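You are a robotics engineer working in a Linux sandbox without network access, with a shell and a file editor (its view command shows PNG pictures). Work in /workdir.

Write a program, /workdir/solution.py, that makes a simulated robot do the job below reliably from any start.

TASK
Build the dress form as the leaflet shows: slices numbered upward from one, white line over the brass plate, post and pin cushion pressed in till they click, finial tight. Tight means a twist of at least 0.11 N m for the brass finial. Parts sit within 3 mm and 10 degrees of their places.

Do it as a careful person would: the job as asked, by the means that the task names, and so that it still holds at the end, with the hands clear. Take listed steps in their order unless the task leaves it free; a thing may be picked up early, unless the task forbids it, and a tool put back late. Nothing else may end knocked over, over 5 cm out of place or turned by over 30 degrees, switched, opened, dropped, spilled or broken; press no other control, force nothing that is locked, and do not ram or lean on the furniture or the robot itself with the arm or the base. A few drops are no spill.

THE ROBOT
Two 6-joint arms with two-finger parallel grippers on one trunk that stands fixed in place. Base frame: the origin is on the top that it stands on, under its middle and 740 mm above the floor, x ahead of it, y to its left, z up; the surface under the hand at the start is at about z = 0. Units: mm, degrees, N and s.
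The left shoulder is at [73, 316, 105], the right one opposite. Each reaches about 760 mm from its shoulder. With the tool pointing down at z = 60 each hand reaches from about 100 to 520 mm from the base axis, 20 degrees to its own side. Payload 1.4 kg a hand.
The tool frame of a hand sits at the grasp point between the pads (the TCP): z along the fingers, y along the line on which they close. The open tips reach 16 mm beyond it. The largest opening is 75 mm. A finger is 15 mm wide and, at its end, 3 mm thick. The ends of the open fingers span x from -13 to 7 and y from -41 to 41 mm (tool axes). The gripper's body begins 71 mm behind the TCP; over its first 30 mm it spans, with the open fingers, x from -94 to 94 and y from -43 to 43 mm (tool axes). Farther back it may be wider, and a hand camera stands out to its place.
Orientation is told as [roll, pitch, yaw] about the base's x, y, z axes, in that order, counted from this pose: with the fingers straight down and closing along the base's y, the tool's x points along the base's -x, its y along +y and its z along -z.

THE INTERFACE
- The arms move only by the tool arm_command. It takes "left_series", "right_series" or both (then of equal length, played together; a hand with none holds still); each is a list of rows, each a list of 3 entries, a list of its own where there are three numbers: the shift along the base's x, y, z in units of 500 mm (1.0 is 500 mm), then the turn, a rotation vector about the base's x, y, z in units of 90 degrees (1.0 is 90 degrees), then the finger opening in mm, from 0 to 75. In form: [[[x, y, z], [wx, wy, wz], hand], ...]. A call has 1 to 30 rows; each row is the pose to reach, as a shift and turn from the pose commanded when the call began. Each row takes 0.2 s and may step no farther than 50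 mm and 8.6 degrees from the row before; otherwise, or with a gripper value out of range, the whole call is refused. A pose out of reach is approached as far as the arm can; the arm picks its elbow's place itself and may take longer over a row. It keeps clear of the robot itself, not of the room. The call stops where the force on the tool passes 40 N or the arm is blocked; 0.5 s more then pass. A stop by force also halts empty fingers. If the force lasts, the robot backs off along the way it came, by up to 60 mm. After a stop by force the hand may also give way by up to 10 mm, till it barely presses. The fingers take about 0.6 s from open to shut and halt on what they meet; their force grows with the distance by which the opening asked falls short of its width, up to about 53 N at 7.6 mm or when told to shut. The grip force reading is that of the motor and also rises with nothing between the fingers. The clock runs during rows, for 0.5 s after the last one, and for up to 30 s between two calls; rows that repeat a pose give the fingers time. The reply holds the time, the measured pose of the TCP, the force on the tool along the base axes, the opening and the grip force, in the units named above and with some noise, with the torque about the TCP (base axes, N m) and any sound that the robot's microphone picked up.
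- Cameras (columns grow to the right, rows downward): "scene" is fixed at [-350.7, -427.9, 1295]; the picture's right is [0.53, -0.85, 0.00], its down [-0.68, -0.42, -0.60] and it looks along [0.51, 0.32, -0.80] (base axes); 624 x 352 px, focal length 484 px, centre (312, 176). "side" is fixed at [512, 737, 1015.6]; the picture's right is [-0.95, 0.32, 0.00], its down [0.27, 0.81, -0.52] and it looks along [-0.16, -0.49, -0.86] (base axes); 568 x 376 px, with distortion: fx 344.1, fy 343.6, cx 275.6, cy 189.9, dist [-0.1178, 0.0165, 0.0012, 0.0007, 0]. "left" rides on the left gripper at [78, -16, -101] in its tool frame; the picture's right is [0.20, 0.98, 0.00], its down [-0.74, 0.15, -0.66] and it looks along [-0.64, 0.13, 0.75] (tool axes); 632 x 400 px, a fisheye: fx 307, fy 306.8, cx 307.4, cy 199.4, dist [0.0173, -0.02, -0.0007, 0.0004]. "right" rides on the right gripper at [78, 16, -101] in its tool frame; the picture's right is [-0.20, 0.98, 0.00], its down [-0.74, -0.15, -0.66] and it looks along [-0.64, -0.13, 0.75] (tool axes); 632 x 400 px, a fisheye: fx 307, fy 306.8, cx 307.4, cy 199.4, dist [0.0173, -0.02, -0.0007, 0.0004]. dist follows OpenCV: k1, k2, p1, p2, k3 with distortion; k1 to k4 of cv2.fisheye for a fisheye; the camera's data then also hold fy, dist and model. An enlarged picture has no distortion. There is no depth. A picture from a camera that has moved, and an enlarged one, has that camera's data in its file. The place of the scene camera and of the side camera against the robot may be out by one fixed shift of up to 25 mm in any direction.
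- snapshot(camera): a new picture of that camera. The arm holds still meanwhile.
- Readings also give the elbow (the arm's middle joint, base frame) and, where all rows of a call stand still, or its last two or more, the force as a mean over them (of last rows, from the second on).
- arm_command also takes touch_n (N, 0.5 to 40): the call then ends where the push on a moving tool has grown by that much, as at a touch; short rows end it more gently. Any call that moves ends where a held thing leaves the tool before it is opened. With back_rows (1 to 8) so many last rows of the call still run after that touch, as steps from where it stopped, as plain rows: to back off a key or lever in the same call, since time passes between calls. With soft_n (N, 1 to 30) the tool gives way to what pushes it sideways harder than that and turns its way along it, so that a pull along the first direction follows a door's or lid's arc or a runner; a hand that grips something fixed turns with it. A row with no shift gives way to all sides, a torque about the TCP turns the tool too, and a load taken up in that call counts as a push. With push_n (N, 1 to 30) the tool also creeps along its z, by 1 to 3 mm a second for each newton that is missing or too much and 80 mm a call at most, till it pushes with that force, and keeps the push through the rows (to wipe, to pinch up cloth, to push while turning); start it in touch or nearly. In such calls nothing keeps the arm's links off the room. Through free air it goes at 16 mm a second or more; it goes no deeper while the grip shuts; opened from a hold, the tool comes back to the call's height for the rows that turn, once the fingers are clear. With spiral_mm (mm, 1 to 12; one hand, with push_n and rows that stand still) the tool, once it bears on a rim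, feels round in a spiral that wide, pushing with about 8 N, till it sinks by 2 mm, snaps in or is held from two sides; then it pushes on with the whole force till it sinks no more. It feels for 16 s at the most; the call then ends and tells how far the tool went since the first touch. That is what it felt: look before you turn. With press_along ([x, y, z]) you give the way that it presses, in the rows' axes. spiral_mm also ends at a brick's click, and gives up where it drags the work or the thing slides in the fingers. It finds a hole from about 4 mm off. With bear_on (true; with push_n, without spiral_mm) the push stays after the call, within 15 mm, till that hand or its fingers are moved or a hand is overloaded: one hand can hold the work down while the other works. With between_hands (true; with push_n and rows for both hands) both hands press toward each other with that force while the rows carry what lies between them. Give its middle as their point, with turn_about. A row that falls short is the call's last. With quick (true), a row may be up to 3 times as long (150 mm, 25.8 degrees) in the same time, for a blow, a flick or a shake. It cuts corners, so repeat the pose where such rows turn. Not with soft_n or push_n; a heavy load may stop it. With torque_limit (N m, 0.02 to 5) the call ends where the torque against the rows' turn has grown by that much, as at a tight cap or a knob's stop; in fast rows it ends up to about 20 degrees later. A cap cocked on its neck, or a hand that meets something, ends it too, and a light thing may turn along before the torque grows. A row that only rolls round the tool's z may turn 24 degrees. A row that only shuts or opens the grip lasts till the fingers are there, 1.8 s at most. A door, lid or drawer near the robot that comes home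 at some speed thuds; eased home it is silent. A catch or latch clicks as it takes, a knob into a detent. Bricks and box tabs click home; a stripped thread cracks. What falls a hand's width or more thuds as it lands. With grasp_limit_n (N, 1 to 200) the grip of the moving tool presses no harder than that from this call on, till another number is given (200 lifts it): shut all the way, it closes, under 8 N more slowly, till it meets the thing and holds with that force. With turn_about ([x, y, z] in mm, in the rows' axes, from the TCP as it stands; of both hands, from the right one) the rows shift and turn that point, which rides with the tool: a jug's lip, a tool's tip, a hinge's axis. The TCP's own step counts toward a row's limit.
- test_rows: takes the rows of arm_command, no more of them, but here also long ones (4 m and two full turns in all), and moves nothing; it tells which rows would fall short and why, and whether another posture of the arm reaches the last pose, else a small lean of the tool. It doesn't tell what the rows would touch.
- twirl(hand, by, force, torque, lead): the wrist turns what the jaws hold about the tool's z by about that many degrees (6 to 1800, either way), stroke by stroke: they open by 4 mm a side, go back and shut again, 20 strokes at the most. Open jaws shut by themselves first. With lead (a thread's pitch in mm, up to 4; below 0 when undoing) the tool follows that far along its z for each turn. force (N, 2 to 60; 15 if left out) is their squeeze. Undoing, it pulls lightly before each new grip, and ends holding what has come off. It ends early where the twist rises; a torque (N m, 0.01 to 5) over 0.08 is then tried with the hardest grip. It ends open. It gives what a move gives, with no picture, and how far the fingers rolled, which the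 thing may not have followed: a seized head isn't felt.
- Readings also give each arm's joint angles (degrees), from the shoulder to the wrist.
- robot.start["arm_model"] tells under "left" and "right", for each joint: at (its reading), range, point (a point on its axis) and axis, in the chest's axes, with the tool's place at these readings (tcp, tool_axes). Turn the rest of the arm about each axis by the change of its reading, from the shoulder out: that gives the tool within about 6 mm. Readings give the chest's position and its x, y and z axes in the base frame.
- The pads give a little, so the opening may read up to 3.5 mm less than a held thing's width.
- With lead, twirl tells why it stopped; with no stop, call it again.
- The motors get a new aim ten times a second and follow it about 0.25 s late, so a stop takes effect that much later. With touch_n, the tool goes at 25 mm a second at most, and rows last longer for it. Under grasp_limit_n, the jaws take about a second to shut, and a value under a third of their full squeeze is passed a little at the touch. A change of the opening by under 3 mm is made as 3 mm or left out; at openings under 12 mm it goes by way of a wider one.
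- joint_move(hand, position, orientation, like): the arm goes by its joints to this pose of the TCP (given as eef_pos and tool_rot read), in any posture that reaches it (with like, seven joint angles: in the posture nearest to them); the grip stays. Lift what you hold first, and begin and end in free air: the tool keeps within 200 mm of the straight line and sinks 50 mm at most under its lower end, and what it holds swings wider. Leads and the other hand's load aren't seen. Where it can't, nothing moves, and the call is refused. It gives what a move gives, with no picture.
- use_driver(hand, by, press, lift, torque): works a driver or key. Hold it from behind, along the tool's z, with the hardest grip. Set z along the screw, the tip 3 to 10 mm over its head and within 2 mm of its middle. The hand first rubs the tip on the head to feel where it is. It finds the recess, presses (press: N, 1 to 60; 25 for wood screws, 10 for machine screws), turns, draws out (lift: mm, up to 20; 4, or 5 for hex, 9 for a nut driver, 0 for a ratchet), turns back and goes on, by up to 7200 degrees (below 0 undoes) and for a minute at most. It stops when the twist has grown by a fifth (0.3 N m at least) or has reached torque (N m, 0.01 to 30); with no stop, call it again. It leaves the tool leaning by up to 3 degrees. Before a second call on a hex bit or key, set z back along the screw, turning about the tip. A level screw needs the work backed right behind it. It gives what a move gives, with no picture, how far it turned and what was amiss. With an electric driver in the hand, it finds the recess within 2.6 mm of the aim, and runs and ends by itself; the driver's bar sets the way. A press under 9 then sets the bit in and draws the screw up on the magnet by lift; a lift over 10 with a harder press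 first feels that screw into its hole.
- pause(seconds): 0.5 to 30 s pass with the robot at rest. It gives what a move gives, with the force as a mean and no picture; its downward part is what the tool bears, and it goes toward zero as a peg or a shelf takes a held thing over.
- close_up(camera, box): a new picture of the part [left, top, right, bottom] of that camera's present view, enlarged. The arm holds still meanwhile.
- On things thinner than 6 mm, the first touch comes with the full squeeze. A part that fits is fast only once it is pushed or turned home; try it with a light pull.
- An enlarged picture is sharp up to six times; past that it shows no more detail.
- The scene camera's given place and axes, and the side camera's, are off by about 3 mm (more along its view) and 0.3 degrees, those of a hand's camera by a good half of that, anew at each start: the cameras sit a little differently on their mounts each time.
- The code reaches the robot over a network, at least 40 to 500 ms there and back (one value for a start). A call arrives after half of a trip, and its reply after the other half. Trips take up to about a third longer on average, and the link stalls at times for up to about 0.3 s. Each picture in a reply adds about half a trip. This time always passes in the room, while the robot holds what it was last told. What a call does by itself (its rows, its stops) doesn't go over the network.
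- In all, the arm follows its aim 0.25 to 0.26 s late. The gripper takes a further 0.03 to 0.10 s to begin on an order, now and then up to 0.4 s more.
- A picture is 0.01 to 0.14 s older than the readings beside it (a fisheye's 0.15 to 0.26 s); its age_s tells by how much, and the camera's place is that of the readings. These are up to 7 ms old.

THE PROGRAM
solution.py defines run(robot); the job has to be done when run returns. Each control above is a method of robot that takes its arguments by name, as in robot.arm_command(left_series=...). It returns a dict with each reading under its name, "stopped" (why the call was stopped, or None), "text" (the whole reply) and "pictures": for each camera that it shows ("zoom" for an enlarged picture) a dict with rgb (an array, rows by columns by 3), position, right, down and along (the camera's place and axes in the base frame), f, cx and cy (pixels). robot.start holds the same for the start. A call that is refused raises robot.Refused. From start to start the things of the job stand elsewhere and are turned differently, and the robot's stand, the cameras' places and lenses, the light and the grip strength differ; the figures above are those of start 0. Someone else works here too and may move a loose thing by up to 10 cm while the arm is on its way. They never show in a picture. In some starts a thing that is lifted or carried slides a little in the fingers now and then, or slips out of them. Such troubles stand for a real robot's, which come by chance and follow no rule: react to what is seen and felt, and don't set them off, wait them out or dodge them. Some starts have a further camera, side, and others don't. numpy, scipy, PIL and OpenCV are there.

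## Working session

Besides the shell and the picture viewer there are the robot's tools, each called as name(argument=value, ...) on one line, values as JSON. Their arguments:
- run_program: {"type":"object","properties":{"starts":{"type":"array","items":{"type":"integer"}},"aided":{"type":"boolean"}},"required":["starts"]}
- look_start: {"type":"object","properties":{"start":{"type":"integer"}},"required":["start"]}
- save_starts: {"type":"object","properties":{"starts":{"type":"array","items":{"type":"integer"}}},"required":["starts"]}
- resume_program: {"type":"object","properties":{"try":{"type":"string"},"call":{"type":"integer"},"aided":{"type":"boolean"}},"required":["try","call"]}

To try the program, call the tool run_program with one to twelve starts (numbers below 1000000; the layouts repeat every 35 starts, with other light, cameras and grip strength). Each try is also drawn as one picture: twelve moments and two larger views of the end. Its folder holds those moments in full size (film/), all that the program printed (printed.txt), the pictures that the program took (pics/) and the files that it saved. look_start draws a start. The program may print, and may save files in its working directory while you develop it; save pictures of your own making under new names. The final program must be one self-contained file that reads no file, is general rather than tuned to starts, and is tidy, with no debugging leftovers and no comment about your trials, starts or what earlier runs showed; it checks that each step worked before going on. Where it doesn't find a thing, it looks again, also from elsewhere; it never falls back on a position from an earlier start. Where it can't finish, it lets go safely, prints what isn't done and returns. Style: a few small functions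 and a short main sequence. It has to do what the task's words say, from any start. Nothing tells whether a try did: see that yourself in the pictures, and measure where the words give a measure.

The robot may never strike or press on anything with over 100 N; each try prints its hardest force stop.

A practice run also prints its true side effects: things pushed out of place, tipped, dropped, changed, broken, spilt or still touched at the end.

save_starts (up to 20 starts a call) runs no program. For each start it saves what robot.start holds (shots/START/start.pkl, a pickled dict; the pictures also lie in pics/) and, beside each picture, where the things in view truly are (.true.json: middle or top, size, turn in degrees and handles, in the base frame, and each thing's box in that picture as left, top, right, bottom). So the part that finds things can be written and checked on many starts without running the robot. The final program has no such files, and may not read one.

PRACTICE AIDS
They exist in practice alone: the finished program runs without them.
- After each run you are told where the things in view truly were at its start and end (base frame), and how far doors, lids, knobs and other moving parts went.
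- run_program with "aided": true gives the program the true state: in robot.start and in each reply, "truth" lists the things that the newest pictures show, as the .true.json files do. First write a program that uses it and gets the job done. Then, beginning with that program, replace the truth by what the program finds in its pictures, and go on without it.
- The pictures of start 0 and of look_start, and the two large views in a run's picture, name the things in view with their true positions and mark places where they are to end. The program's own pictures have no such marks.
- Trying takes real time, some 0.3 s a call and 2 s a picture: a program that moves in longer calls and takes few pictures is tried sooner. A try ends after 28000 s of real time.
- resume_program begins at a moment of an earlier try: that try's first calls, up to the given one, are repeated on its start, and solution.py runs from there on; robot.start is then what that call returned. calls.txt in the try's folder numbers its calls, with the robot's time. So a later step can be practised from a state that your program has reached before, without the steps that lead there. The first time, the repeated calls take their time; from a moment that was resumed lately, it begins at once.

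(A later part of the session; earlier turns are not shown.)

```bash
cd /workdir && wc -l src/*.py dev/*.py && cat src/a_geom.py src/b_pic.py
```

```text
   187 src/a_geom.py
   103 src/b_pic.py
   352 src/c_arm.py
   132 src/d_cal.py
   206 src/e_fit.py
   158 src/f_things.py
    75 src/g_bench.py
   115 src/h_table.py
   158 src/h_ufind.py
   115 src/h_view.py
   237 src/i_handle.py
   429 src/j_job.py
    65 src/k_main.py
    38 dev/close.py
    51 dev/e1.py
     9 dev/e2.py
    85 dev/e3.py
    57 dev/e4.py
    19 dev/e5.py
    62 dev/e6.py
    34 dev/e7.py
    39 dev/full.py
    12 dev/guard.py
    28 dev/probe.py
    11 dev/resume0.py
    13 dev/survey.py
   105 dev/trace.py
    23 dev/w0.py
  2918 total
"""Builds the dress form with the two arms and their hand cameras.

Lengths are in mm, angles in degrees, poses are 4 x 4 matrices in the base frame.
"""
import contextlib
import copy
import itertools
from dataclasses import dataclass, field

import cv2
import numpy as np
from scipy import ndimage
from scipy.linalg import block_diag
from scipy.spatial.transform import Rotation

UP = np.array([0.0, 0.0, 1.0])
DOWN = np.diag([-1.0, 1.0, -1.0])


class Failed(Exception):
    """A step did not work."""


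class Missing(Exception):
    """A part is not to be found."""


# ---------------------------------------------------------------- geometry

def rot(vector):
    return Rotation.from_rotvec(np.array(vector, float), degrees=True).as_matrix()


def rotvec(matrix):
    return Rotation.from_matrix(matrix[..., :3, :3]).as_rotvec(degrees=True)


def frame(axes=np.eye(3), at=(0, 0, 0)):
    axes, at = np.asarray(axes, float), np.asarray(at, float)
    pose = np.zeros(np.broadcast_shapes(axes.shape[:-2], at.shape[:-1]) + (4, 4))
    pose[..., :3, :3], pose[..., :3, 3], pose[..., 3, 3] = axes, at, 1
    return pose


def inv(pose):
    return np.linalg.inv(pose)


def apply(pose, points):
    return np.asarray(points, float) @ np.swapaxes(pose[..., :3, :3], -1, -2) + (
        pose[..., None, :3, 3] if pose.ndim > 2 else pose[:3, 3])


def shifted(pose, by):
    return frame(at=by) @ pose


def turned(pose, vector, about):
    return frame(rot(vector), about) @ frame(at=-np.asarray(about, float)) @ pose


def norm(v):
    return np.linalg.norm(v, axis=-1)


def unit(v):
    return v / (norm(v)[..., None] + 1e-12)


def wrap(angle, period=360):
    return (angle + period / 2) % period - period / 2


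def heading(v):
    return np.degrees(np.arctan2(v[..., 1], v[..., 0]))


def toward(angle):
    a = np.radians(angle)
    return np.stack([np.cos(a), np.sin(a), 0 * a], -1)


def lean(pose):
    return np.degrees(np.arccos(np.clip(pose[2, 2], -1, 1)))


def apart(a, b):
    """Distance and angle between poses."""
    cosine = ((a[..., :3, :3] * b[..., :3, :3]).sum((-1, -2)) - 1) / 2
    return norm(a[..., :3, 3] - b[..., :3, 3]), np.degrees(np.arccos(np.clip(cosine, -1, 1)))


def flat(at, yaw=0.0):
    return frame(rot(UP * yaw), at)


def tool(at, azimuth, tilt=0.0, spin=0.0):
    """Hand pose whose fingers lean from straight down toward the azimuth; the camera trails them."""
    return frame(rot(UP * azimuth) @ rot([0, -tilt, 0]) @ rot(UP * spin) @ DOWN, at)


def between(a, b, step=20.0, turn=6.0):
    """Poses along the straight way from a (left out) to b."""
    distance, angle = apart(a, b)
    count = int(max(distance / step, angle / turn)) + 1
    part = np.arange(1, count + 1)[:, None] / count
    return frame(rot(part * rotvec(b @ inv(a))) @ a[:3, :3], a[:3, 3] + part * (b[:3, 3] - a[:3, 3]))


def filled(corners, step):
    """Points spread over a box-like solid given by its 2 x 2 x 2 corners."""
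    grid = np.array(corners, float)
    for axis in range(3):
        low, high = np.take(grid, [0], axis), np.take(grid, [1], axis)
        count = int(norm(high - low).max() / step) + 2
        grid = np.concatenate([low + (high - low) * t for t in np.linspace(0, 1, count)], axis)
    skin = np.ones(grid.shape[:3], bool)
    skin[1:-1, 1:-1, 1:-1] = False
    return grid[skin]


def box(xs, ys, zs):
    return np.array([[[(x, y, z) for z in zs] for y in ys] for x in xs], float)


# ---------------------------------------------------------------- the arm's build

SHOULDER = np.array([20.0, 0.0, 105.0])
UPPER_ARM, FOREARM, FOREARM_BEND, WRIST_LINK = 264.0, 252.2, 13.76, 74.0
WRIST_TO_TCP = np.array([44.0, 0.0, 166.3])
JOINT_LOW = np.array([-140.0, -88, 16, -88, -88, -118])
JOINT_HIGH = np.array([140.0, 118, 175, 88, 88, 118])
JOINT_STIFFNESS = np.radians([80.0, 80, 80, 10, 10, 10])
JOINT_LAG = np.array([0.15, 0.27, 0.1, 0.3, 0.22, 0.25])
FINGER_SECTIONS = [(16, -9, 7, 3), (6, -14, 7, 5), (-20, -36, 8, 12), (-48, -66, 10, 19),
                   (-62, -94, 11, 23), (-78, -94, 11, 23)]


def links(q, foot):
    """Shoulder, elbow, forearm end, wrist and tool pose for joint angles q."""
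    q = np.asarray(q, float)
    swing = frame(rot(q[..., :1] * UP), foot)

    def pitched(angle):
        return frame(rot(angle[..., None] * [0, 1, 0]))

    shoulder = swing @ frame(at=SHOULDER) @ pitched(q[..., 1])
    elbow = shoulder @ frame(at=UP * UPPER_ARM) @ pitched(q[..., 2] - FOREARM_BEND)
    end = elbow @ frame(at=UP * FOREARM) @ pitched(q[..., 3] + FOREARM_BEND - 180)
    wrist = end @ frame(at=-UP * WRIST_LINK) @ frame(rot(q[..., 4:5] * [1, 0, 0]))
    hand = wrist @ frame(rot(q[..., 5:6] * UP) @ DOWN) @ frame(at=WRIST_TO_TCP)
    return shoulder, elbow, end, wrist, hand


def solve_joints(pose, foot):
    """Joint angles for a tool pose; nan where it is out of reach."""
    wrist = pose[..., :3, 3] - pose[..., :3, :3] @ WRIST_TO_TCP - foot
    yaw = heading(wrist)
    m = rot(-yaw[..., None] * UP) @ pose[..., :3, :3] @ DOWN
    pitch = np.arctan2(m[..., 0, 2], m[..., 2, 2])
    out = norm(wrist[..., :2]) + WRIST_LINK * np.sin(pitch) - SHOULDER[0]
    high = wrist[..., 2] + WRIST_LINK * np.cos(pitch) - SHOULDER[2]
    cosine = (out ** 2 + high ** 2 - UPPER_ARM ** 2 - FOREARM ** 2) / (2 * UPPER_ARM * FOREARM)
    bend = np.arccos(np.where(np.abs(cosine) <= 1, cosine, np.nan))
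    lift = np.arctan2(out, high) - np.arctan2(FOREARM * np.sin(bend), UPPER_ARM + FOREARM * np.cos(bend))
    bend = bend + np.radians(FOREARM_BEND)
    rest = [lift, bend, np.pi + pitch - lift - bend, np.arcsin(np.clip(-m[..., 1, 2], -1, 1)),
            np.arctan2(m[..., 1, 0], m[..., 1, 1])]
    return np.stack([yaw, *np.degrees(rest)], -1)


def leeway(q):
    """How far each joint is from its ends; toward the stretched elbow, that counts by the reach that is left."""
    left = np.minimum(q - JOINT_LOW, JOINT_HIGH - q)
    left[..., 2] = np.minimum(left[..., 2], (q[..., 2] - FOREARM_BEND) ** 2 / 160 - 1.1)
    return left


def finger_solids(gap):
    """Convex pieces of both fingers, in the tool frame."""
    return [np.array([[[(x, side * (gap / 2 + y), z) for y in (0, thick)] for x in (back, front)]
                      for z, back, front, thick in pair])
            for side in (-1, 1) for pair in zip(FINGER_SECTIONS, FINGER_SECTIONS[1:])]


PALM = box((-94, 12), (-45, 45), (-95, -71))
MOTOR = box((-85, -12), (-31, 31), (-195, -95))


# ---------------------------------------------------------------- pictures

class Picture:
    """A picture of a hand camera with its lens and its calibrated pose."""

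    def __init__(self, data, hand, joints, mount, gap):
        self.rgb = np.asarray(data["rgb"])
        self.hand, self.joints, self.gap = hand, joints, gap
        self.centre = np.array([data["cx"], data["cy"]]) - 0.5
        self.focal = np.array([data["f"], data.get("fy", data["f"])])
        self.lens = data["dist"] if data.get("model") == "fisheye" else None
        axes = Rotation.from_matrix(np.transpose([data["right"], data["down"], data["along"]]))
        self.read_pose = frame(axes.as_matrix(), data["position"])
        self.pose, self.mount = self.read_pose, mount
        self._free, self._smoothed = None, {}

    @property
    def eye(self):
        return self.pose[:3, 3]

    def bend(self, angle):
        return 1 + np.polyval([*self.lens[::-1], 0], angle ** 2)

    def pixels(self, local):
        if self.lens is None:
            plane = local[..., :2] / np.maximum(local[..., 2:], 1e-3)
        else:
            angle = np.minimum(np.arctan2(norm(local[..., :2]), local[..., 2]), 1.5)
            plane = unit(local[..., :2]) * (angle * self.bend(angle))[..., None]
        return np.clip(plane * self.focal + self.centre, -9000, 9000)

    def project(self, points):
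        return self.pixels(apply(inv(self.pose), points))

    def rays(self, pixels):
        """Directions in the camera's own axes."""
        plane = (np.asarray(pixels, float) - self.centre) / self.focal
        if self.lens is None:
            return unit(np.concatenate([plane, np.ones_like(plane[..., :1])], -1))
        angle = radius = norm(plane)
        for _ in range(6):
            angle = radius / self.bend(angle)
        return np.concatenate([unit(plane) * np.sin(angle)[..., None], np.cos(angle)[..., None]], -1)

    def cover(self, solids, margin=1.5):
        """Mask of the pixels within a margin (mm) of convex solids, each given by points on it."""
        mask = np.zeros(self.rgb.shape[:2], np.uint8)
        distance = max([norm(solid - self.eye).mean() for solid in solids[:1]] + [100])
        for solid in solids:
            cv2.fillConvexPoly(mask, cv2.convexHull(self.project(solid).astype(np.int32)), 1)
        return cv2.distanceTransform(1 - mask, cv2.DIST_L2, 3) <= margin * self.focal[0] / distance

    @property
    def free(self):
        """Mask of the pixels that show neither the gripper nor the lens's rim."""
        if self._free is None:
            hand = self.pose @ inv(self.mount)
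            self._free = ~self.cover([apply(hand, filled(solid, 15)) for solid in finger_solids(self.gap) + [PALM + 5 * UP]])
            if self.lens is not None:
                grid = np.indices(self._free.shape)[::-1].transpose(1, 2, 0)
                self._free &= norm(grid - self.centre) < self.focal[0]
            self._free[[0, 1, -2, -1]] = self._free[:, [0, 1, -2, -1]] = False
        return self._free

    def without(self, solids, margin=1.5):
        """A copy in which these solids hide what is behind them."""
        other = copy.copy(self)
        other._free = self.free & ~self.cover(solids, margin)
        return other

    def shows(self, pixels):
        height, width = self.free.shape
        u, v = np.moveaxis(np.rint(pixels).astype(int), -1, 0)
        return self.free[np.clip(v, 0, height - 1), np.clip(u, 0, width - 1)]

    def colours(self, pixels, image=None):
        """Colours at an array of pixels."""
        image = self.rgb if image is None else image
        where = np.asarray(pixels, np.float32)
        rows = where if where.ndim == 3 else where.reshape(-1, 1, 2)
        found = cv2.remap(image, rows, None, cv2.INTER_LINEAR, borderMode=cv2.BORDER_REPLICATE)
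        return found.reshape(where.shape[:-1] + image.shape[2:]).astype(np.float32)

    def smoothed(self, pixels):
        """The picture on a logarithmic scale, blurred for sampling it in steps of so many pixels."""
        level = int(np.clip(round(np.log2(pixels)), 0, 4))
        if level not in self._smoothed:
            self._smoothed[level] = np.log(cv2.GaussianBlur(self.rgb.astype(np.float32), None, 0.6 * 2 ** level) + 25)
        return self._smoothed[level]

    def lines(self, pixels):
        """Edges, widened to about so many pixels, as the cosine and sine of twice their direction."""
        level = int(np.clip(round(np.log2(pixels)), 0, 4))
        if -level - 1 not in self._smoothed:
            image = self.smoothed(2 ** level / 2)
            across, down = (cv2.Sobel(image, cv2.CV_32F, *order, scale=max(1, 2 ** level / 2) / 4) for order in ((1, 0), (0, 1)))
            power = (across ** 2 + down ** 2).sum(2)
            field = np.dstack([(down ** 2 - across ** 2).sum(2), -2 * (across * down).sum(2)])
            field /= (0.5 * power + cv2.GaussianBlur(power, None, 1.5 * 2 ** level) + 0.06 ** 2)[..., None]
            self._smoothed[-level - 1] = cv2.GaussianBlur(field, None, 0.6 * 2 ** level)
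        return self._smoothed[-level - 1] * self.free[..., None]
```

```bash
cd /workdir && cat src/c_arm.py
```

```text
# ---------------------------------------------------------------- one arm

OFFSET, SAG, MOUNT_TURN, MOUNT_SHIFT, FOOT_SHIFT = slice(0, 6), 6, slice(7, 10), slice(10, 13), slice(13, 16)
ERROR_SPREAD = np.array([1.5, 1.5, 1.5, 4, 4, 4, 0.3, 0.2, 0.2, 0.2, 1.5, 1.5, 2.0, 6, 4, 4])


class Arm:
    """One arm: its readings, its calibration and its elementary moves.

    Poses going in and out are true poses; the calibration turns them into readings and back.
    """

    def __init__(self, robot, name):
        self.robot, self.name, self.reply = robot, name, robot.start
        self.foot = np.array([*robot.start["arm_model"][name]["point"][0][:2], 0.0])
        self.side = np.sign(self.foot[1])
        self.errors, self.stand = np.zeros(len(ERROR_SPREAD)), frame()
        self.aim, self.lead, self.gap, self.load, self.held = self.joints, np.zeros(6), 75.0, None, None
        self.fisheye = Picture(robot.start["pictures"][name], name, None, None, self.gap)
        self.given_mount = self.fisheye.mount = inv(self.reading) @ self.fisheye.read_pose
        self.sounds = ""

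    def value(self, key):
        return np.array(self.reply[f"{self.name}_{key}"], float)

    @property
    def reading(self):
        axes = Rotation.from_euler("xyz", self.value("tool_rot"), degrees=True).as_matrix()
        return frame(axes @ DOWN, self.value("eef_pos"))

    @property
    def empty(self):
        return self.value("finger_gap") < 3

    @property
    def clicked(self):
        return "snap" in self.sounds or "click" in self.sounds

    def read_joints(self, reading):
        return solve_joints(reading, self.foot)

    @property
    def joints(self):
        yaw, lift, _, bend, pitch, swing, spin = self.value("joint angles")
        q = self.read_joints(self.reading)
        told = np.array([-self.side * yaw, lift, bend, pitch, self.side * (swing - 90), self.side * spin])
        return q if np.abs(q - told).max() < 1 else told

    def slack(self, q, errors=None):
        """True joint angles less the read ones."""
        errors = self.errors if errors is None else errors
        reach = np.sin(np.radians(q[..., 1])) + 0.6 * np.sin(np.radians(q[..., 1] + q[..., 2] - FOREARM_BEND))
        return errors[OFFSET] + errors[SAG] * reach[..., None] * np.eye(6)[1]

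    def true_pose(self, q, errors=None):
        errors = self.errors if errors is None else errors
        return self.stand @ links(q + self.slack(q, errors), self.foot + errors[FOOT_SHIFT])[-1]

    def mount(self, errors=None):
        errors = self.errors if errors is None else errors
        return self.given_mount @ frame(rot(errors[MOUNT_TURN]), errors[MOUNT_SHIFT])

    @property
    def pose(self):
        return self.true_pose(self.joints)

    def joints_for(self, pose, margin=2.0):
        """Joint readings at which the tool truly has this pose; nan where there are none."""
        q = solve_joints(inv(self.stand) @ pose, self.foot + self.errors[FOOT_SHIFT])
        q = q - self.slack(q)
        inside = leeway(q).min(-1) > margin
        return np.where(inside[..., None], q, np.nan)

    def reaches(self, poses, margin=2.0):
        return bool(np.isfinite(self.joints_for(np.asarray(poses), margin)).all())

    def play(self, joints, rest=0, **options):
        """Commands a series of joint readings, as far as there are any. Returns why it was stopped, or None.

        Each joint is told to go a little farther, by as much as its friction holds it back.
        """
        within = np.logical_and.accumulate(np.isfinite(joints).all(1))
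        series = [self.aim + self.lead]
        for q in joints[within]:
            self.aim, self.lead = q, np.clip(self.lead + 4 * (q - self.aim), -JOINT_LAG, JOINT_LAG)
            series.append(self.aim + self.lead)
        stopped = self.command(links(series + series[-1:] * rest, self.foot)[-1], **options)
        if stopped:
            self.aim, self.lead = self.joints, np.zeros(6)
        if self.load and self.gap == 0 and (self.empty or "left the tool" in str(stopped)):
            raise Failed(f"the {self.load.name} slipped out of the fingers")
        return stopped or (None if within.all() else "out of reach")

    def command(self, readings, **options):
        """Moves the tool from the first of these poses through the others."""
        readings = [readings[0]] + [pose for a, b in zip(readings, readings[1:]) for pose in between(a, b, 48, 8.3)]
        while len(readings) > 1:
            origin, size = readings[0], 1
            while size < min(30, len(readings) - 1) and apart(readings[size + 1], origin)[1] < 150:
                size += 1
            rows = [[((pose[:3, 3] - origin[:3, 3]) / 500).tolist(),
                     (rotvec(pose @ inv(origin)) / 90).tolist(), float(self.gap)] for pose in readings[1:size + 1]]
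            self.reply, readings = self.robot.arm_command(**{f"{self.name}_series": rows}, **options), readings[size:]
            self.sounds += " ".join(line for line in self.reply["text"].splitlines() if line.startswith("heard"))
            if self.reply["stopped"] or "out of reach" in self.reply["text"]:
                return self.reply["stopped"] or "out of reach"
        return None

    @property
    def goal(self):
        """The true pose that was last commanded."""
        return self.true_pose(self.aim)

    def reckon(self):
        """Counts further moves from where the arm is, not from where it was told to be."""
        self.aim = self.joints

    def follow(self, poses, rest=0, **options):
        return self.play(self.joints_for(np.array(poses), margin=-1), rest, **options)

    def line(self, pose, step=15.0, rest=0, **options):
        """Moves straight to a pose."""
        return self.follow(between(self.goal, pose, step), rest, **options)

    def settle(self, pose, within=0.7, tries=6):
        """Comes to rest at a nearby pose in free air; the last bit is made up by halves, as the joints jitter."""
        for _ in range(tries):
            distance, angle = apart(self.pose, pose)
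            if distance < within and angle < within:
                break
            self.reckon()
            if distance < 3.5 and self.reaches(pose, -1):
                self.aim = (self.aim + self.joints_for(pose, -1)) / 2
            self.line(pose, rest=1)
        self.reckon()

    def grip(self, gap, force=200):
        self.gap = gap
        self.play(self.aim[None], rest=1, grasp_limit_n=force)
        return float(self.value("finger_gap"))

    def press(self, origin, force):
        """Sets the soft joints off from a posture so that the tool pushes down with a force and nothing else."""
        slopes = (links(origin + 0.01 * np.eye(6), self.foot)[-1][:, 2, 3] - links(origin, self.foot)[-1][2, 3]) / 0.01
        goal = origin - force * slopes * np.degrees(1e-3) / JOINT_STIFFNESS
        return self.play(joint_steps(self.aim, goal, 1.0), rest=1)

    def place_camera(self, picture):
        read = links(picture.joints, self.foot)[-1]
        picture.pose = self.true_pose(picture.joints) @ self.mount() @ inv(read @ self.given_mount) @ picture.read_pose
        picture.mount = inv(self.true_pose(picture.joints)) @ picture.pose
        return picture

    def picture(self, data):
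        return self.place_camera(Picture(data, self.name, self.joints, None, float(self.value("finger_gap"))))

    def snapshot(self):
        return self.picture(self.robot.snapshot(camera=self.name)["pictures"][self.name])

    def close_up(self, point, radius):
        """An enlarged picture of what lies within a radius of a point."""
        local = apply(inv(self.pose @ self.mount()), point)
        height, width = self.fisheye.rgb.shape[:2]
        half = np.clip(self.fisheye.focal[0] * radius / norm(local), 53, 150)
        u, v = np.clip(self.fisheye.pixels(local), half, [width - half, height - half])
        corners = [int(u - half), int(v - half), int(u + half), int(v + half)]
        return self.picture(self.robot.close_up(camera=self.name, box=corners)["pictures"]["zoom"])

    def hand_solids(self, gap):
        """The hand's convex pieces, in the tool frame."""
        camera = apply(self.mount(), box((-12, 12), (-12, 12), (-24, 0)))
        stalk = np.array([box((-20, -10), (-5, 5), (-140, -130))[0], (camera[:, :, 0] + camera.mean((0, 1, 2))) / 2])
        return finger_solids(gap) + [PALM, MOTOR, camera, stalk]

    def hand_points(self, gap):
        """Points on the hand, in the tool frame."""
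        return np.concatenate([filled(solid, 15 if solid is MOTOR else 9) for solid in self.hand_solids(gap)])

    def body(self, q, hand):
        """Points on the arm and on the hand for rows of joint readings, and whether the hand spares its own arm."""
        shoulder, elbow, end, _, pose = self.stand @ links(q + self.slack(q), self.foot + self.errors[FOOT_SHIFT])
        hand = apply(pose, hand)
        beside = apply(inv(shoulder), hand)
        beside[..., 2] -= np.clip(beside[..., 2], 0, UPPER_ARM)
        post = hand - self.foot - UP * np.clip(hand[..., 2:], 0, SHOULDER[2])
        points = [apply(shoulder, UPPER_POINTS), apply(elbow, FORE_POINTS), apply(end, WRIST_POINTS), hand]
        return np.concatenate(points, -2), np.minimum(norm(beside), norm(post)).min(-1) > 55

    @property
    def points(self):
        return self.body(self.joints[None], self.hand_points(75.0))[0][0]

    @property
    def hulls(self):
        return [apply(self.pose, filled(solid, 20)) for solid in self.hand_solids(float(self.value("finger_gap")))]


UPPER_POINTS = filled(box((-32, 32), (-32, 32), (90, 300)), 22)
FORE_POINTS = filled(box((-55, 45), (-32, 32), (0, 280)), 22)
WRIST_POINTS = filled(box((-30, 85), (-32, 32), (-105, 0)), 22)


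# ---------------------------------------------------------------- free space

class Ground:
    """Heights of everything on the table, on a grid; the arms keep above it."""

    CELL, CORNER, SHAPE = 2.0, np.array([-120.0, -900.0]), (480, 1050)
    PLACES = np.moveaxis(np.indices(SHAPE), 0, -1) * CELL + CORNER

    def __init__(self, heights=None):
        self.heights = np.zeros(self.SHAPE, np.float32) if heights is None else heights.astype(np.float32)

    @classmethod
    def cells(cls, points):
        index = np.rint((np.asarray(points)[..., :2] - cls.CORNER) / cls.CELL).astype(int)
        return np.clip(index[..., 0], 0, cls.SHAPE[0] - 1), np.clip(index[..., 1], 0, cls.SHAPE[1] - 1)

    def at(self, points):
        return self.heights[self.cells(points)]

    def with_solid(self, points):
        """The ground with the outline of these points raised to the highest of them."""
        heights, mask = self.heights.copy(), np.zeros(self.SHAPE, np.uint8)
        cv2.fillConvexPoly(mask, cv2.convexHull(np.stack(self.cells(points)[::-1], -1).astype(np.int32)), 1)
        heights[mask > 0] = np.maximum(heights[mask > 0], np.max(np.asarray(points)[:, 2]))
        return Ground(heights)

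    def with_points(self, points, radius):
        heights = np.zeros(self.SHAPE, np.float32)
        np.maximum.at(heights, self.cells(points), points[:, 2])
        return Ground(np.maximum(self.heights, Ground(heights).grown(radius).heights))

    def grown(self, radius, how=cv2.MORPH_DILATE):
        size = 2 * int(round(radius / self.CELL)) + 1
        return Ground(cv2.morphologyEx(self.heights, how, cv2.getStructuringElement(cv2.MORPH_ELLIPSE, (size, size))))

    def opened(self, radius):
        return self.grown(radius, cv2.MORPH_OPEN)

    @property
    def surface(self):
        return np.dstack([self.PLACES, self.heights])


class Room:
    """Tells how far an arm stays from the floor it may graze and from the things it has to avoid."""

    MARGINS = np.array([1.5, 4, 8, 14, 22])

    def __init__(self, arm, floor, things):
        self.arm, self.floor = arm, floor
        grown = np.array([things.grown(margin).heights for margin in self.MARGINS])
        self.tops = np.where(grown > 0, grown + self.MARGINS[:, None, None], -99).astype(np.float32)

    def margins(self, q, hand):
        """Room above the floor and around things, for rows of joint readings; negative where there is none."""
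        points, spared = self.arm.body(q, hand)
        rows, columns = Ground.cells(points)
        free = (points[..., 2] > self.tops[:, rows, columns]).all(-1) & spared
        return (points[..., 2] - self.floor.heights[rows, columns]).min(-1), np.where(free.T, self.MARGINS, -1).max(-1)

    def margin(self, poses, gap):
        """Room around things for poses of the hand; negative where a pose is barred."""
        q = self.arm.joints_for(np.reshape(poses, (-1, 4, 4)))
        result, hand = np.full(len(q), -1.0), self.arm.hand_points(gap)
        inside = np.flatnonzero(np.isfinite(q[:, 0]))
        for part in np.split(inside, range(100, len(inside), 100)) if len(inside) else []:
            above, around = self.margins(q[part], hand)
            result[part] = np.where(above > -3, around, -1)
        return result.reshape(np.shape(poses)[:-2])


def joint_steps(a, b, size):
    count = int(np.max(np.abs(b - a) * [1.5, 1.3, 1.2, 0.8, 0.7, 0.6]) / size) + 1
    return a + (b - a) * np.arange(1, count + 1)[:, None] / count


def find_path(start, goal, is_free, rng):
    """Waypoints in joint space between two free postures, by two trees that grow together; or None."""
    def passes(a, b):
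        return is_free(joint_steps(a, b, 2.0)).all()

    low = np.minimum(np.minimum(start, goal) - 10, [start[0] - 20, -70, 50, 20, -30, -60])
    high = np.maximum(np.maximum(start, goal) + 10, [start[0] + 20, 30, 150, 84, 30, 60])
    low, high = np.maximum(low, JOINT_LOW + 3), np.minimum(high, JOINT_HIGH - 3)
    trees = [[[start]], [[goal]]]
    path = [start, goal] if passes(start, goal) else None
    for turn in range(1500):
        if path:
            break
        grow, meet = trees[turn % 2], trees[1 - turn % 2]
        wish = rng.uniform(low, high)
        branch = min(grow, key=lambda way: norm(way[-1] - wish))
        step = branch[-1] + (wish - branch[-1]) * min(1, rng.uniform(10, 60) / norm(wish - branch[-1]))
        if passes(branch[-1], step):
            grow.append(branch + [step])
            other = min(meet, key=lambda way: norm(way[-1] - step))
            if passes(step, other[-1]):
                path = (grow[-1] + other[::-1])[::-1 if turn % 2 else 1]
    for _ in range(30 if path and len(path) > 2 else 0):
        fine = [start] + [q for a, b in zip(path, path[1:]) for q in joint_steps(a, b, 12.0)]
        i, j = sorted(rng.choice(len(fine), 2, replace=False))
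        if passes(fine[i], fine[j]):
            path = fine[:i + 1] + fine[j:]
    return path


def row_steps(path, foot):
    """Cuts a joint path into evenly long rows that the arm accepts."""
    fine = np.concatenate([path[:1]] + [joint_steps(a, b, 0.4) for a, b in zip(path, path[1:])])
    poses = links(fine, foot)[-1]
    distance, angle = apart(poses[1:], poses[:-1])
    progress = np.concatenate([[0], np.cumsum(np.maximum(distance / 36, angle / 6.8))])
    count = int(progress[-1]) + 1
    marks = np.concatenate([[0.4], np.arange(1, count), [count - 0.4, count]]) * progress[-1] / count
    return fine[np.minimum(np.searchsorted(progress, marks), len(fine) - 1)]


def travel(room, goal):
    """Moves the room's arm, with what it holds, through free air to a pose."""
    arm = room.arm
    ends = np.array([arm.joints, arm.joints_for(goal)])
    if not np.isfinite(ends).all():
        raise Failed(f"a pose is out of the {arm.name} arm's reach")
    hand, places = arm.hand_points(max(arm.gap, float(arm.value("finger_gap")))), arm.true_pose(ends)
    hand = np.concatenate([hand, apply(arm.held, arm.load.solid)]) if arm.load else hand

    def clearance(q):
        above, around = room.margins(q, hand)
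        return np.minimum(above / 2, around)

    at_ends = clearance(ends)
    if at_ends[1] < 0:
        raise Failed(f"no room for the {arm.name} arm")

    def is_free(q):
        distance, angle = apart(arm.true_pose(q)[:, None], places)
        needed = (at_ends - 3 + (distance + 2 * angle) / 6).min(1)
        return clearance(q) >= np.minimum(needed, most)

    for most in (22, 8):
        path = find_path(*ends, is_free, np.random.default_rng(0))
        if path:
            arm.reckon()
            stopped = arm.play(row_steps(np.array(path), arm.foot), rest=2)
            if stopped:
                raise Failed(f"the {arm.name} arm was stopped on its way: {stopped}")
            return
    raise Failed(f"no free way for the {arm.name} arm")
```

```bash
cd /workdir && cat src/d_cal.py src/e_fit.py
```

```text
# ---------------------------------------------------------------- calibration

def features(picture):
    grey = cv2.cvtColor(picture.rgb, cv2.COLOR_RGB2GRAY)
    mask = cv2.erode(picture.free.astype(np.uint8), np.ones((11, 11), np.uint8))
    spots, looks = cv2.SIFT_create(1200, contrastThreshold=0.015, enable_precise_upscale=True).detectAndCompute(grey, mask)
    if len(spots) < 8:
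        return np.zeros((0, 3)), np.zeros((0, 128), np.float32)
    return picture.rays([spot.pt for spot in spots]), np.sqrt(looks / looks.sum(1, keepdims=True))


def matches(one, other):
    """Index pairs of features that look alike and fit one relative camera pose."""
    if min(len(one[0]), len(other[0])) < 12:
        return []
    alike = one[1] @ other[1].T
    second, best = np.sqrt(np.maximum(0, 2 - 2 * np.partition(alike, -2, 1)[:, -2:])).T
    pairs = np.stack([np.arange(len(alike)), alike.argmax(1)], 1)[best < 0.75 * second]
    if len(pairs) < 12:
        return []
    a, b = one[0][pairs[:, 0]], other[0][pairs[:, 1]]
    _, good = cv2.findEssentialMat(a[:, :2] / a[:, 2:], b[:, :2] / b[:, 2:], np.eye(3), cv2.RANSAC, 0.99, 0.004, 120)
    return pairs[good[:, 0] > 0] if good is not None and good.sum() >= 12 else []


def crossing(eyes, rays):
    """The point nearest to some rays."""
    across = np.eye(3) - rays[:, :, None] * rays[:, None, :]
    return np.linalg.solve(across.sum(0) + 1e-6 * np.eye(3), np.einsum("nij,nj->i", across, eyes))


def tracks(pictures):
    """Points seen in several pictures, and their sightings as picture index, point index and ray."""
    found = [features(picture) for picture in pictures]
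    group = {}
    for i, j in itertools.combinations(range(len(pictures)), 2):
        for a, b in matches(found[i], found[j]):
            joined = group.get((i, a), {(i, a)}) | group.get((j, b), {(j, b)})
            if len({index for index, _ in joined}) == len(joined):
                group.update({member: joined for member in joined})
    points, sightings = [], []
    for members in sorted({tuple(sorted(members)) for members in group.values() if len(members) > 2}):
        eyes = np.array([pictures[i].eye for i, _ in members])
        rays = np.array([pictures[i].pose[:3, :3] @ found[i][0][k] for i, k in members])
        point = crossing(eyes, rays)
        agree = (unit(point - eyes) * rays).sum(1) > np.cos(0.16)
        if agree.sum() > 2 and norm(point - eyes).min() > 90:
            sightings += [(i, len(points), *found[i][0][k]) for (i, k), ok in zip(members, agree) if ok]
            points.append(point)
    if len(points) < 60:
        raise Failed("too few landmarks to calibrate the arms")
    sightings = np.array(sightings)
    return np.array(points), sightings[:, 0].astype(int), sightings[:, 1].astype(int), sightings[:, 2:]


def camera_slopes(arm, q, errors):
    """A camera's pose and how it shifts and turns with each of the arm's errors."""
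    poses = np.array([arm.true_pose(q, e) @ arm.mount(e) for e in np.vstack([errors, errors + 0.01 * np.eye(len(errors))])])
    return poses[0], np.hstack([poses[1:, :3, 3] - poses[0, :3, 3], rotvec(poses[1:] @ inv(poses[0]))]).T / 0.01


def calibrate(arms, pictures):
    """Finds the joint offsets and camera mounts that make the pictures agree. Returns well seen points."""
    points, shot, point, rays = tracks(pictures)
    first = unit(np.cross(rays, [0, 1, 0]))
    sideways = np.stack([first, np.cross(rays, first)], 1) * pictures[0].focal[0]
    owner = [[arm.name for arm in arms].index(picture.hand) for picture in pictures]
    joints = [arms[k].read_joints(p.read_pose @ inv(arms[k].given_mount)) for k, p in zip(owner, pictures)]
    count, size = len(pictures), len(ERROR_SPREAD)
    shared = size * len(arms)
    spread = np.concatenate([np.tile(ERROR_SPREAD, len(arms)), np.full(6 * count, 0.14)])
    values = np.concatenate([arm.errors for arm in arms] + [np.zeros(6 * count)])
    for step in range(18):
        poses, slopes = np.zeros((count, 4, 4)), np.zeros((count, 6, len(values)))
        for i, k in enumerate(owner):
            errors, play = slice(size * k, size * (k + 1)), slice(shared + 6 * i, shared + 6 * i + 6)
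            poses[i], slopes[i, :, errors] = camera_slopes(arms[k], joints[i] + values[play], values[errors])
            slopes[i, :, play] = slopes[i, :, errors][:, OFFSET]
        away = points[point] - poses[shot, :3, 3]
        across = np.einsum("nij,nkj->nik", sideways, poses[shot, :3, :3]) / norm(away)[:, None, None]
        miss = np.einsum("nij,nj->ni", across, away)
        by_point = across - miss[:, :, None] * away[:, None] / norm(away)[:, None, None] ** 2
        by_camera = np.concatenate([-by_point, np.radians(np.cross(by_point, away[:, None]))], 2)
        weight = 4 / (1 + (norm(miss) / max(0.7, 20 * 0.65 ** step)) ** 2)
        camera_step, point_step = bundle_step(by_camera, by_point, miss, weight, shot, point,
                                              slopes.reshape(6 * count, -1), values, spread)
        values, points = values + camera_step, points + point_step
    for k, arm in enumerate(arms):
        arm.errors = values[size * k:size * (k + 1)]
    for picture, pose, k in zip(pictures, poses, owner):
        picture.pose, picture.mount, picture._free = pose, arms[k].mount(), None
    good = norm(miss) < 1.0
    if min(good[np.array(owner)[shot] == k].sum() for k in range(len(arms))) < 150:
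        raise Failed("the pictures do not agree well enough to calibrate the arms")
    firmness = np.zeros((len(points), 3, 3))
    np.add.at(firmness, point[good], np.einsum("nij,nik->njk", by_point, by_point)[good])
    return points[(np.bincount(point[good], minlength=len(points)) > 2) & (np.linalg.eigvalsh(firmness)[:, 0] > 0.02)]


def bundle_step(by_camera, by_point, miss, weight, shot, point, slopes, values, spread):
    """One Gauss-Newton step for the calibration values and the points."""
    cameras, count = len(slopes) // 6, point.max() + 1
    both = np.concatenate([by_camera, by_point], 2)
    square = np.einsum("n,nij,nik->njk", weight, both, both)
    pull = np.einsum("n,nij,ni->nj", weight, both, miss)
    cc, pp, cp = np.zeros((cameras, cameras, 6, 6)), np.zeros((count, 3, 3)), np.zeros((cameras, count, 6, 3))
    c, p = np.zeros((cameras, 6)), np.zeros((count, 3))
    for total, index, part in ((cc, (shot, shot), square[:, :6, :6]), (pp, point, square[:, 6:, 6:]),
                               (cp, (shot, point), square[:, :6, 6:]), (c, shot, pull[:, :6]), (p, point, pull[:, 6:])):
        np.add.at(total, index, part)
    loose = np.linalg.inv(pp + 1e-5 * np.eye(3))
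    cc, coupled, cp = (m.transpose(0, 2, 1, 3).reshape(6 * cameras, -1) for m in (cc, cp @ loose, cp))
    matrix = slopes.T @ (cc - coupled @ cp.T) @ slopes + np.diag(spread ** -2.0)
    step = -np.linalg.solve(matrix, slopes.T @ (c.ravel() - coupled @ p.ravel()) + values / spread ** 2)
    return step, -np.einsum("nij,nj->ni", loose, p + (cp.T @ (slopes @ step)).reshape(-1, 3))


# azimuth, distance and height of the hand; its azimuth against that, tilt and spin
INNER_VIEWS = [(-55, 250, 160, 0, 6, -60), (-50, 350, 150, 0, 8, 90), (-45, 400, 190, 10, 18, 0),
               (-40, 170, 160, 0, 6, 0), (-35, 200, 160, 0, 6, -85), (-25, 350, 150, 0, 10, 0),
               (-20, 280, 290, 10, 40, 0), (-15, 290, 165, -60, 22, -20), (-5, 330, 150, 0, 7, -95),
               (0, 300, 290, -25, 44, 0), (-5, 280, 165, 50, 22, 20), (0, 340, 150, 0, 9, 0), (0, 150, 160, 0, 7, 0)]
OUTER_VIEWS = [(20, 330, 150, 0, 9, 0), (40, 170, 160, 0, 6, 0), (50, 350, 150, 0, 8, 95), (50, 420, 190, 0, 20, 0),
               (75, 420, 170, 0, 14, 0), (80, 380, 150, 0, 10, -90), (80, 200, 160, 0, 6, 0), (95, 170, 150, 0, 6, 60)]


def view_poses(arm, views):
    return [tool(arm.foot + distance * toward(arm.side * azimuth) + UP * height,
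                 arm.side * (azimuth + off), tilt, arm.side * spin)
            for azimuth, distance, height, off, tilt, spin in views]


# ---------------------------------------------------------------- fitting known shapes to pictures
# A shape is a table of samples: point, tangent (zero on a smooth wall), the normals of the two faces
# that meet there, and 1 or -1 where the left side is known to be brighter or darker.

def edge(corners, normal=UP, other=None, bright=0, step=2.0):
    """Samples along straight lines."""
    corners, rows = np.array(corners, float), []
    for a, b in zip(corners, corners[1:]):
        count = max(2, int(norm(b - a) / step))
        rows += [[*(a + (b - a) * (i + 0.5) / count), *unit(b - a), *normal, *(normal if other is None else other), bright]
                 for i in range(count)]
    return np.array(rows)


def patch(xs, ys, z, bright, step=1.5):
    """The rim of a rectangle that is brighter or darker than the face it lies on."""
    return edge([(xs[i], ys[j], z) for i, j in ((0, 0), (1, 0), (1, 1), (0, 1), (0, 0))], bright=bright, step=step)


def oval(z, front, back=None, side=None, power=2.0):
    """A level, counter-clockwise outline around the z axis."""
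    x, y, _ = toward(np.arange(0.0, 360, 5)).T
    sizes = np.where(x > 0, front, back or front), side or front
    radius = (np.abs(x) ** power + np.abs(y) ** power) ** (-1 / power)
    return np.stack([x * radius * sizes[0], y * radius * sizes[1], 0 * x + z], 1)


def along(outline):
    return unit(np.roll(outline, -1, -2) - np.roll(outline, 1, -2))


def rim(outline, normal, other, bright=0):
    every = max(1, round(1.5 / norm(outline[1] - outline[0])))
    columns = np.broadcast_arrays(outline, along(outline), normal, other)
    return np.hstack([*columns, np.full((len(outline), 1), bright)])[::every]


def loft(outlines):
    """Samples of the solid between outlines, given from the bottom up."""
    rings = np.array(outlines)
    walls = unit(np.cross(along(rings[:-1] + rings[1:]), rings[1:] - rings[:-1]))
    faces = [-UP, *walls, UP]
    rows = [rim(ring, below, above) for ring, below, above in zip(rings, faces, faces[1:])
            if np.mean(np.sum(below * above, -1)) < 0.8]
    for low, high, wall in zip(rings, rings[1:], walls):
        count = int(norm(high - low).mean() / 1.5) + 1
        rows += [np.hstack([low + (high - low) * (i + 0.5) / count, 0 * wall, wall, wall, 0 * wall[:, :1]])
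                 for i in range(count)]
    return np.concatenate(rows)


def in_sight(shape, eye, discs):
    """The samples that show as an edge from the eye, with their tangents; discs (z, radius) may hide them."""
    points, tangents, normal, other = np.split(shape[:, :12], 4, 1)
    view = unit(eye - points)
    facing = np.maximum(np.sum(normal * view, 1), np.sum(other * view, 1))
    smooth = ~tangents.any(1)
    seen = np.where(smooth, np.abs(facing) < 0.045, facing > 0.04)
    for z, radius in discs:
        way = (z - points[:, 2]) / (view[:, 2] + 1e-9)
        seen &= (way < 0.1) | (norm((points + way[:, None] * view)[:, :2]) > radius)
    across = unit(np.where(smooth[:, None], normal, np.cross(view, tangents)))
    return points[seen], across[seen], np.cross(across, view)[seen], shape[seen, 12]


def seen_edges(model, pose, picture):
    """Evenly spread points on the model's edges that a picture shows: points, directions across and ahead, brighter side."""
    points, across, ahead, bright = in_sight(model.shape, apply(inv(pose), picture.eye), model.discs)
    points, across, ahead = apply(pose, points), across @ pose[:3, :3].T, ahead @ pose[:3, :3].T
    pixels = picture.project(points)
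    cells = np.rint(pixels / max(1, picture.focal[0] / norm(pose[:3, 3] - picture.eye)))
    keep = np.unique(cells @ [1e5, 1], return_index=True)[1]
    keep = np.sort(keep[picture.shows(pixels[keep])])
    return points[keep], across[keep], ahead[keep], bright[keep]


def edge_offsets(model, pose, picture, reach):
    """Where the picture has each edge of the model: points, directions across, offsets (mm), and clarity."""
    points, across, ahead, bright = seen_edges(model, pose, picture)
    if len(points) < 8:
        return np.zeros((0, 3)), np.zeros((0, 3)), np.zeros(0), np.zeros(0)
    at = picture.project(points)
    by_across, by_ahead = picture.project(points + np.array([across, ahead])) - at
    scale = np.median(norm(by_across))
    step = max(reach / 10, 0.35 / scale)
    offsets = np.arange(-12, 13) * step
    line = at[:, None] + offsets[:, None] * by_across[:, None]
    image = picture.smoothed(step * scale)
    colours = np.mean([picture.colours(line + side * by_ahead[:, None], image) for side in (-0.6, 0, 0.6)], 0)
    change = colours[:, 2:] - colours[:, :-2]
    strength = np.where(bright[:, None], bright[:, None] * change.sum(2) / 1.7, norm(change)).clip(0)
    strength *= picture.shows(line[:, 1:-1]) * max(1, 1 / (step * scale))
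    rows = np.arange(len(at))
    best = 1 + (np.sqrt(strength) * np.exp(-(offsets[1:-1] / (12 * step)) ** 2))[:, 1:-1].argmax(1)
    before, peak, after = (strength[rows, best + i] for i in (-1, 0, 1))
    between_steps = np.clip((after - before) / np.maximum(2 * (2 * peak - before - after), 1e-6), -1, 1)
    clarity = peak ** 2 / (peak ** 2 + 0.08 ** 2) * (peak >= np.maximum(before, after))
    return points, across, offsets[best + 1] + between_steps * step, clarity


@dataclass
class Guess:
    """A rough pose of a model. spread tells how far it may be out: shifts along and turns about the pivot's axes."""
    model: object
    pose: np.ndarray
    pictures: list
    spread: tuple
    pivot: np.ndarray = None

    def __post_init__(self):
        self.pivot = frame(at=self.pose[:3, 3]) if self.pivot is None else self.pivot

    def centre(self, pose):
        return (pose @ inv(self.pose) @ self.pivot)[:3, 3]

    def gone(self, pose):
        return np.concatenate([self.centre(pose) - self.pivot[:3, 3], rotvec(pose @ inv(self.pose))])

    @property
    def firmness(self):
        axes = block_diag(self.pivot[:3, :3], self.pivot[:3, :3])
        return axes * np.array(self.spread, float) ** -2.0 @ axes.T


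def fit_together(guesses, starts, play, reach):
    """Moves models onto their edges in the same views, each of which may be out by its play (mm).

    Returns the poses and, for each model, how well each of its edge points is met.
    """
    poses, shifts, views = list(starts), np.zeros((len(play), 3)), 6 * len(guesses)
    firmness = block_diag(*(guess.firmness for guess in guesses), np.diag(np.repeat(play, 3) ** -2.0))
    grain = min(norm(guesses[0].pivot[:3, 3] - picture.eye) / picture.focal[0] for picture in guesses[0].pictures)
    for span in np.geomspace(reach, min(reach, 1.0), 4).repeat(2):
        rows, centres = [], [guess.centre(pose) for guess, pose in zip(guesses, poses)]
        for k, (guess, pose) in enumerate(zip(guesses, poses)):
            for i, picture in enumerate(guess.pictures):
                points, across, offsets, clarity = edge_offsets(guess.model, shifted(pose, shifts[i]), picture, span)
                slopes = np.zeros((len(points), len(firmness)))
                slopes[:, 6 * k:6 * k + 6] = np.hstack([across, np.radians(np.cross(points - centres[k], across))])
                slopes[:, views + 3 * i:views + 3 * i + 3] = across
                rows.append((slopes, offsets, clarity, np.full(len(points), k)))
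        slopes, offsets, clarity, owner = map(np.concatenate, zip(*rows))
        gone = np.concatenate([guess.gone(pose) for guess, pose in zip(guesses, poses)] + [shifts.ravel()])
        step, width = np.zeros(len(firmness)), max(span / 4, grain / 2)
        for scale in (2 * width, width, width, width):
            weight = clarity / (1 + ((offsets - slopes @ step) / scale) ** 2) ** 2 / (9 * width ** 2)
            step = np.linalg.solve(slopes.T * weight @ slopes + firmness, slopes.T @ (weight * offsets) - firmness @ gone)
        poses = [shifted(turned(pose, by[3:], centre), by[:3]) for pose, centre, by in zip(poses, centres, step[:views].reshape(-1, 6))]
        shifts += step[views:].reshape(-1, 3)
    met = clarity * np.exp(-((offsets - slopes @ step) / max(0.6, 1.2 * grain)) ** 2)
    return poses, [met[owner == k] for k in range(len(guesses))]


def share(met):
    return float(met.sum() / max(20, len(met)))


def likely_poses(guess, step):
    """The shifted poses within a guess's spread that lay most of its edges on edges of the pictures, with their merits."""
    counts = (2.2 * np.array(guess.spread[:3]) / step).astype(int)
    grid = (np.moveaxis(np.indices(2 * counts + 1), 0, -1) - counts) * step
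    moves, total, seen = grid.reshape(-1, 3) @ guess.pivot[:3, :3].T, 0.0, 0
    for picture in guess.pictures:
        points, _, ahead, _ = seen_edges(guess.model, guess.pose, picture)
        every = len(points) // 150 + 1
        if len(points) > 8:
            points, ahead, seen = points[::every], ahead[::every], seen + len(points)
            at = picture.project(points)
            angle, slopes = np.radians(2 * heading(picture.project(points + ahead) - at)), picture.project(points + np.eye(3)[:, None]) - at
            lines = picture.colours(at + np.tensordot(moves, slopes, 1), picture.lines(step * np.median(norm(slopes).max(0))))
            total = total + every * (lines[..., 0] @ np.cos(angle) + lines[..., 1] @ np.sin(angle))
    merit = np.reshape(total - 0.01 * max(seen, 1) * norm(grid / guess.spread[:3]).ravel() ** 2, grid.shape[:3])
    peaks = np.flatnonzero(merit == ndimage.maximum_filter(merit, 5))
    return [(merit.flat[i], guess, shifted(guess.pose, moves[i])) for i in peaks[np.argsort(-merit.flat[peaks])[:2]]]


@dataclass
class Fit:
    """A model's pose, the share of its edges that are met there, and the weight of that evidence."""
    pose: np.ndarray
    score: float
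    weight: float


def locate(*guesses, tries=2, step=1.0):
    """The best fit of a model near any of some guesses."""
    starts, fits = sorted((start for guess in guesses for start in likely_poses(guess, step)), key=lambda start: -start[0]), []
    for _, guess, start in starts[:tries]:
        play = [0.7 if len(guess.pictures) > 1 else 0.01] * len(guess.pictures)
        (pose,), (met,) = fit_together([guess], [start], play, 2.5 * step)
        doubt = 0.005 * guess.gone(pose) @ guess.firmness @ guess.gone(pose)
        fits.append(Fit(pose, share(met), np.sum(met - 0.35 - doubt)))
    return max(fits, key=lambda fit: fit.weight)


def locate_widely(guess, turns, spread):
    """Like locate; where the model is not plainly there, it is also sought farther off and turned about the pivot's axes."""
    fit, axes = locate(guess), guess.pivot[:3, :3]
    if fit.score > 0.75:
        return fit
    wide = [Guess(guess.model, turned(guess.pose, axes @ turn, guess.pivot[:3, 3]), guess.pictures, spread, guess.pivot) for turn in turns]
    other = locate(*wide, tries=8, step=2.0).pose
    other = locate(Guess(guess.model, other, guess.pictures, guess.spread, frame(axes, guess.centre(other))))
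    return other if other.weight > 1.2 * fit.weight and other.score > fit.score + 0.04 else fit
```

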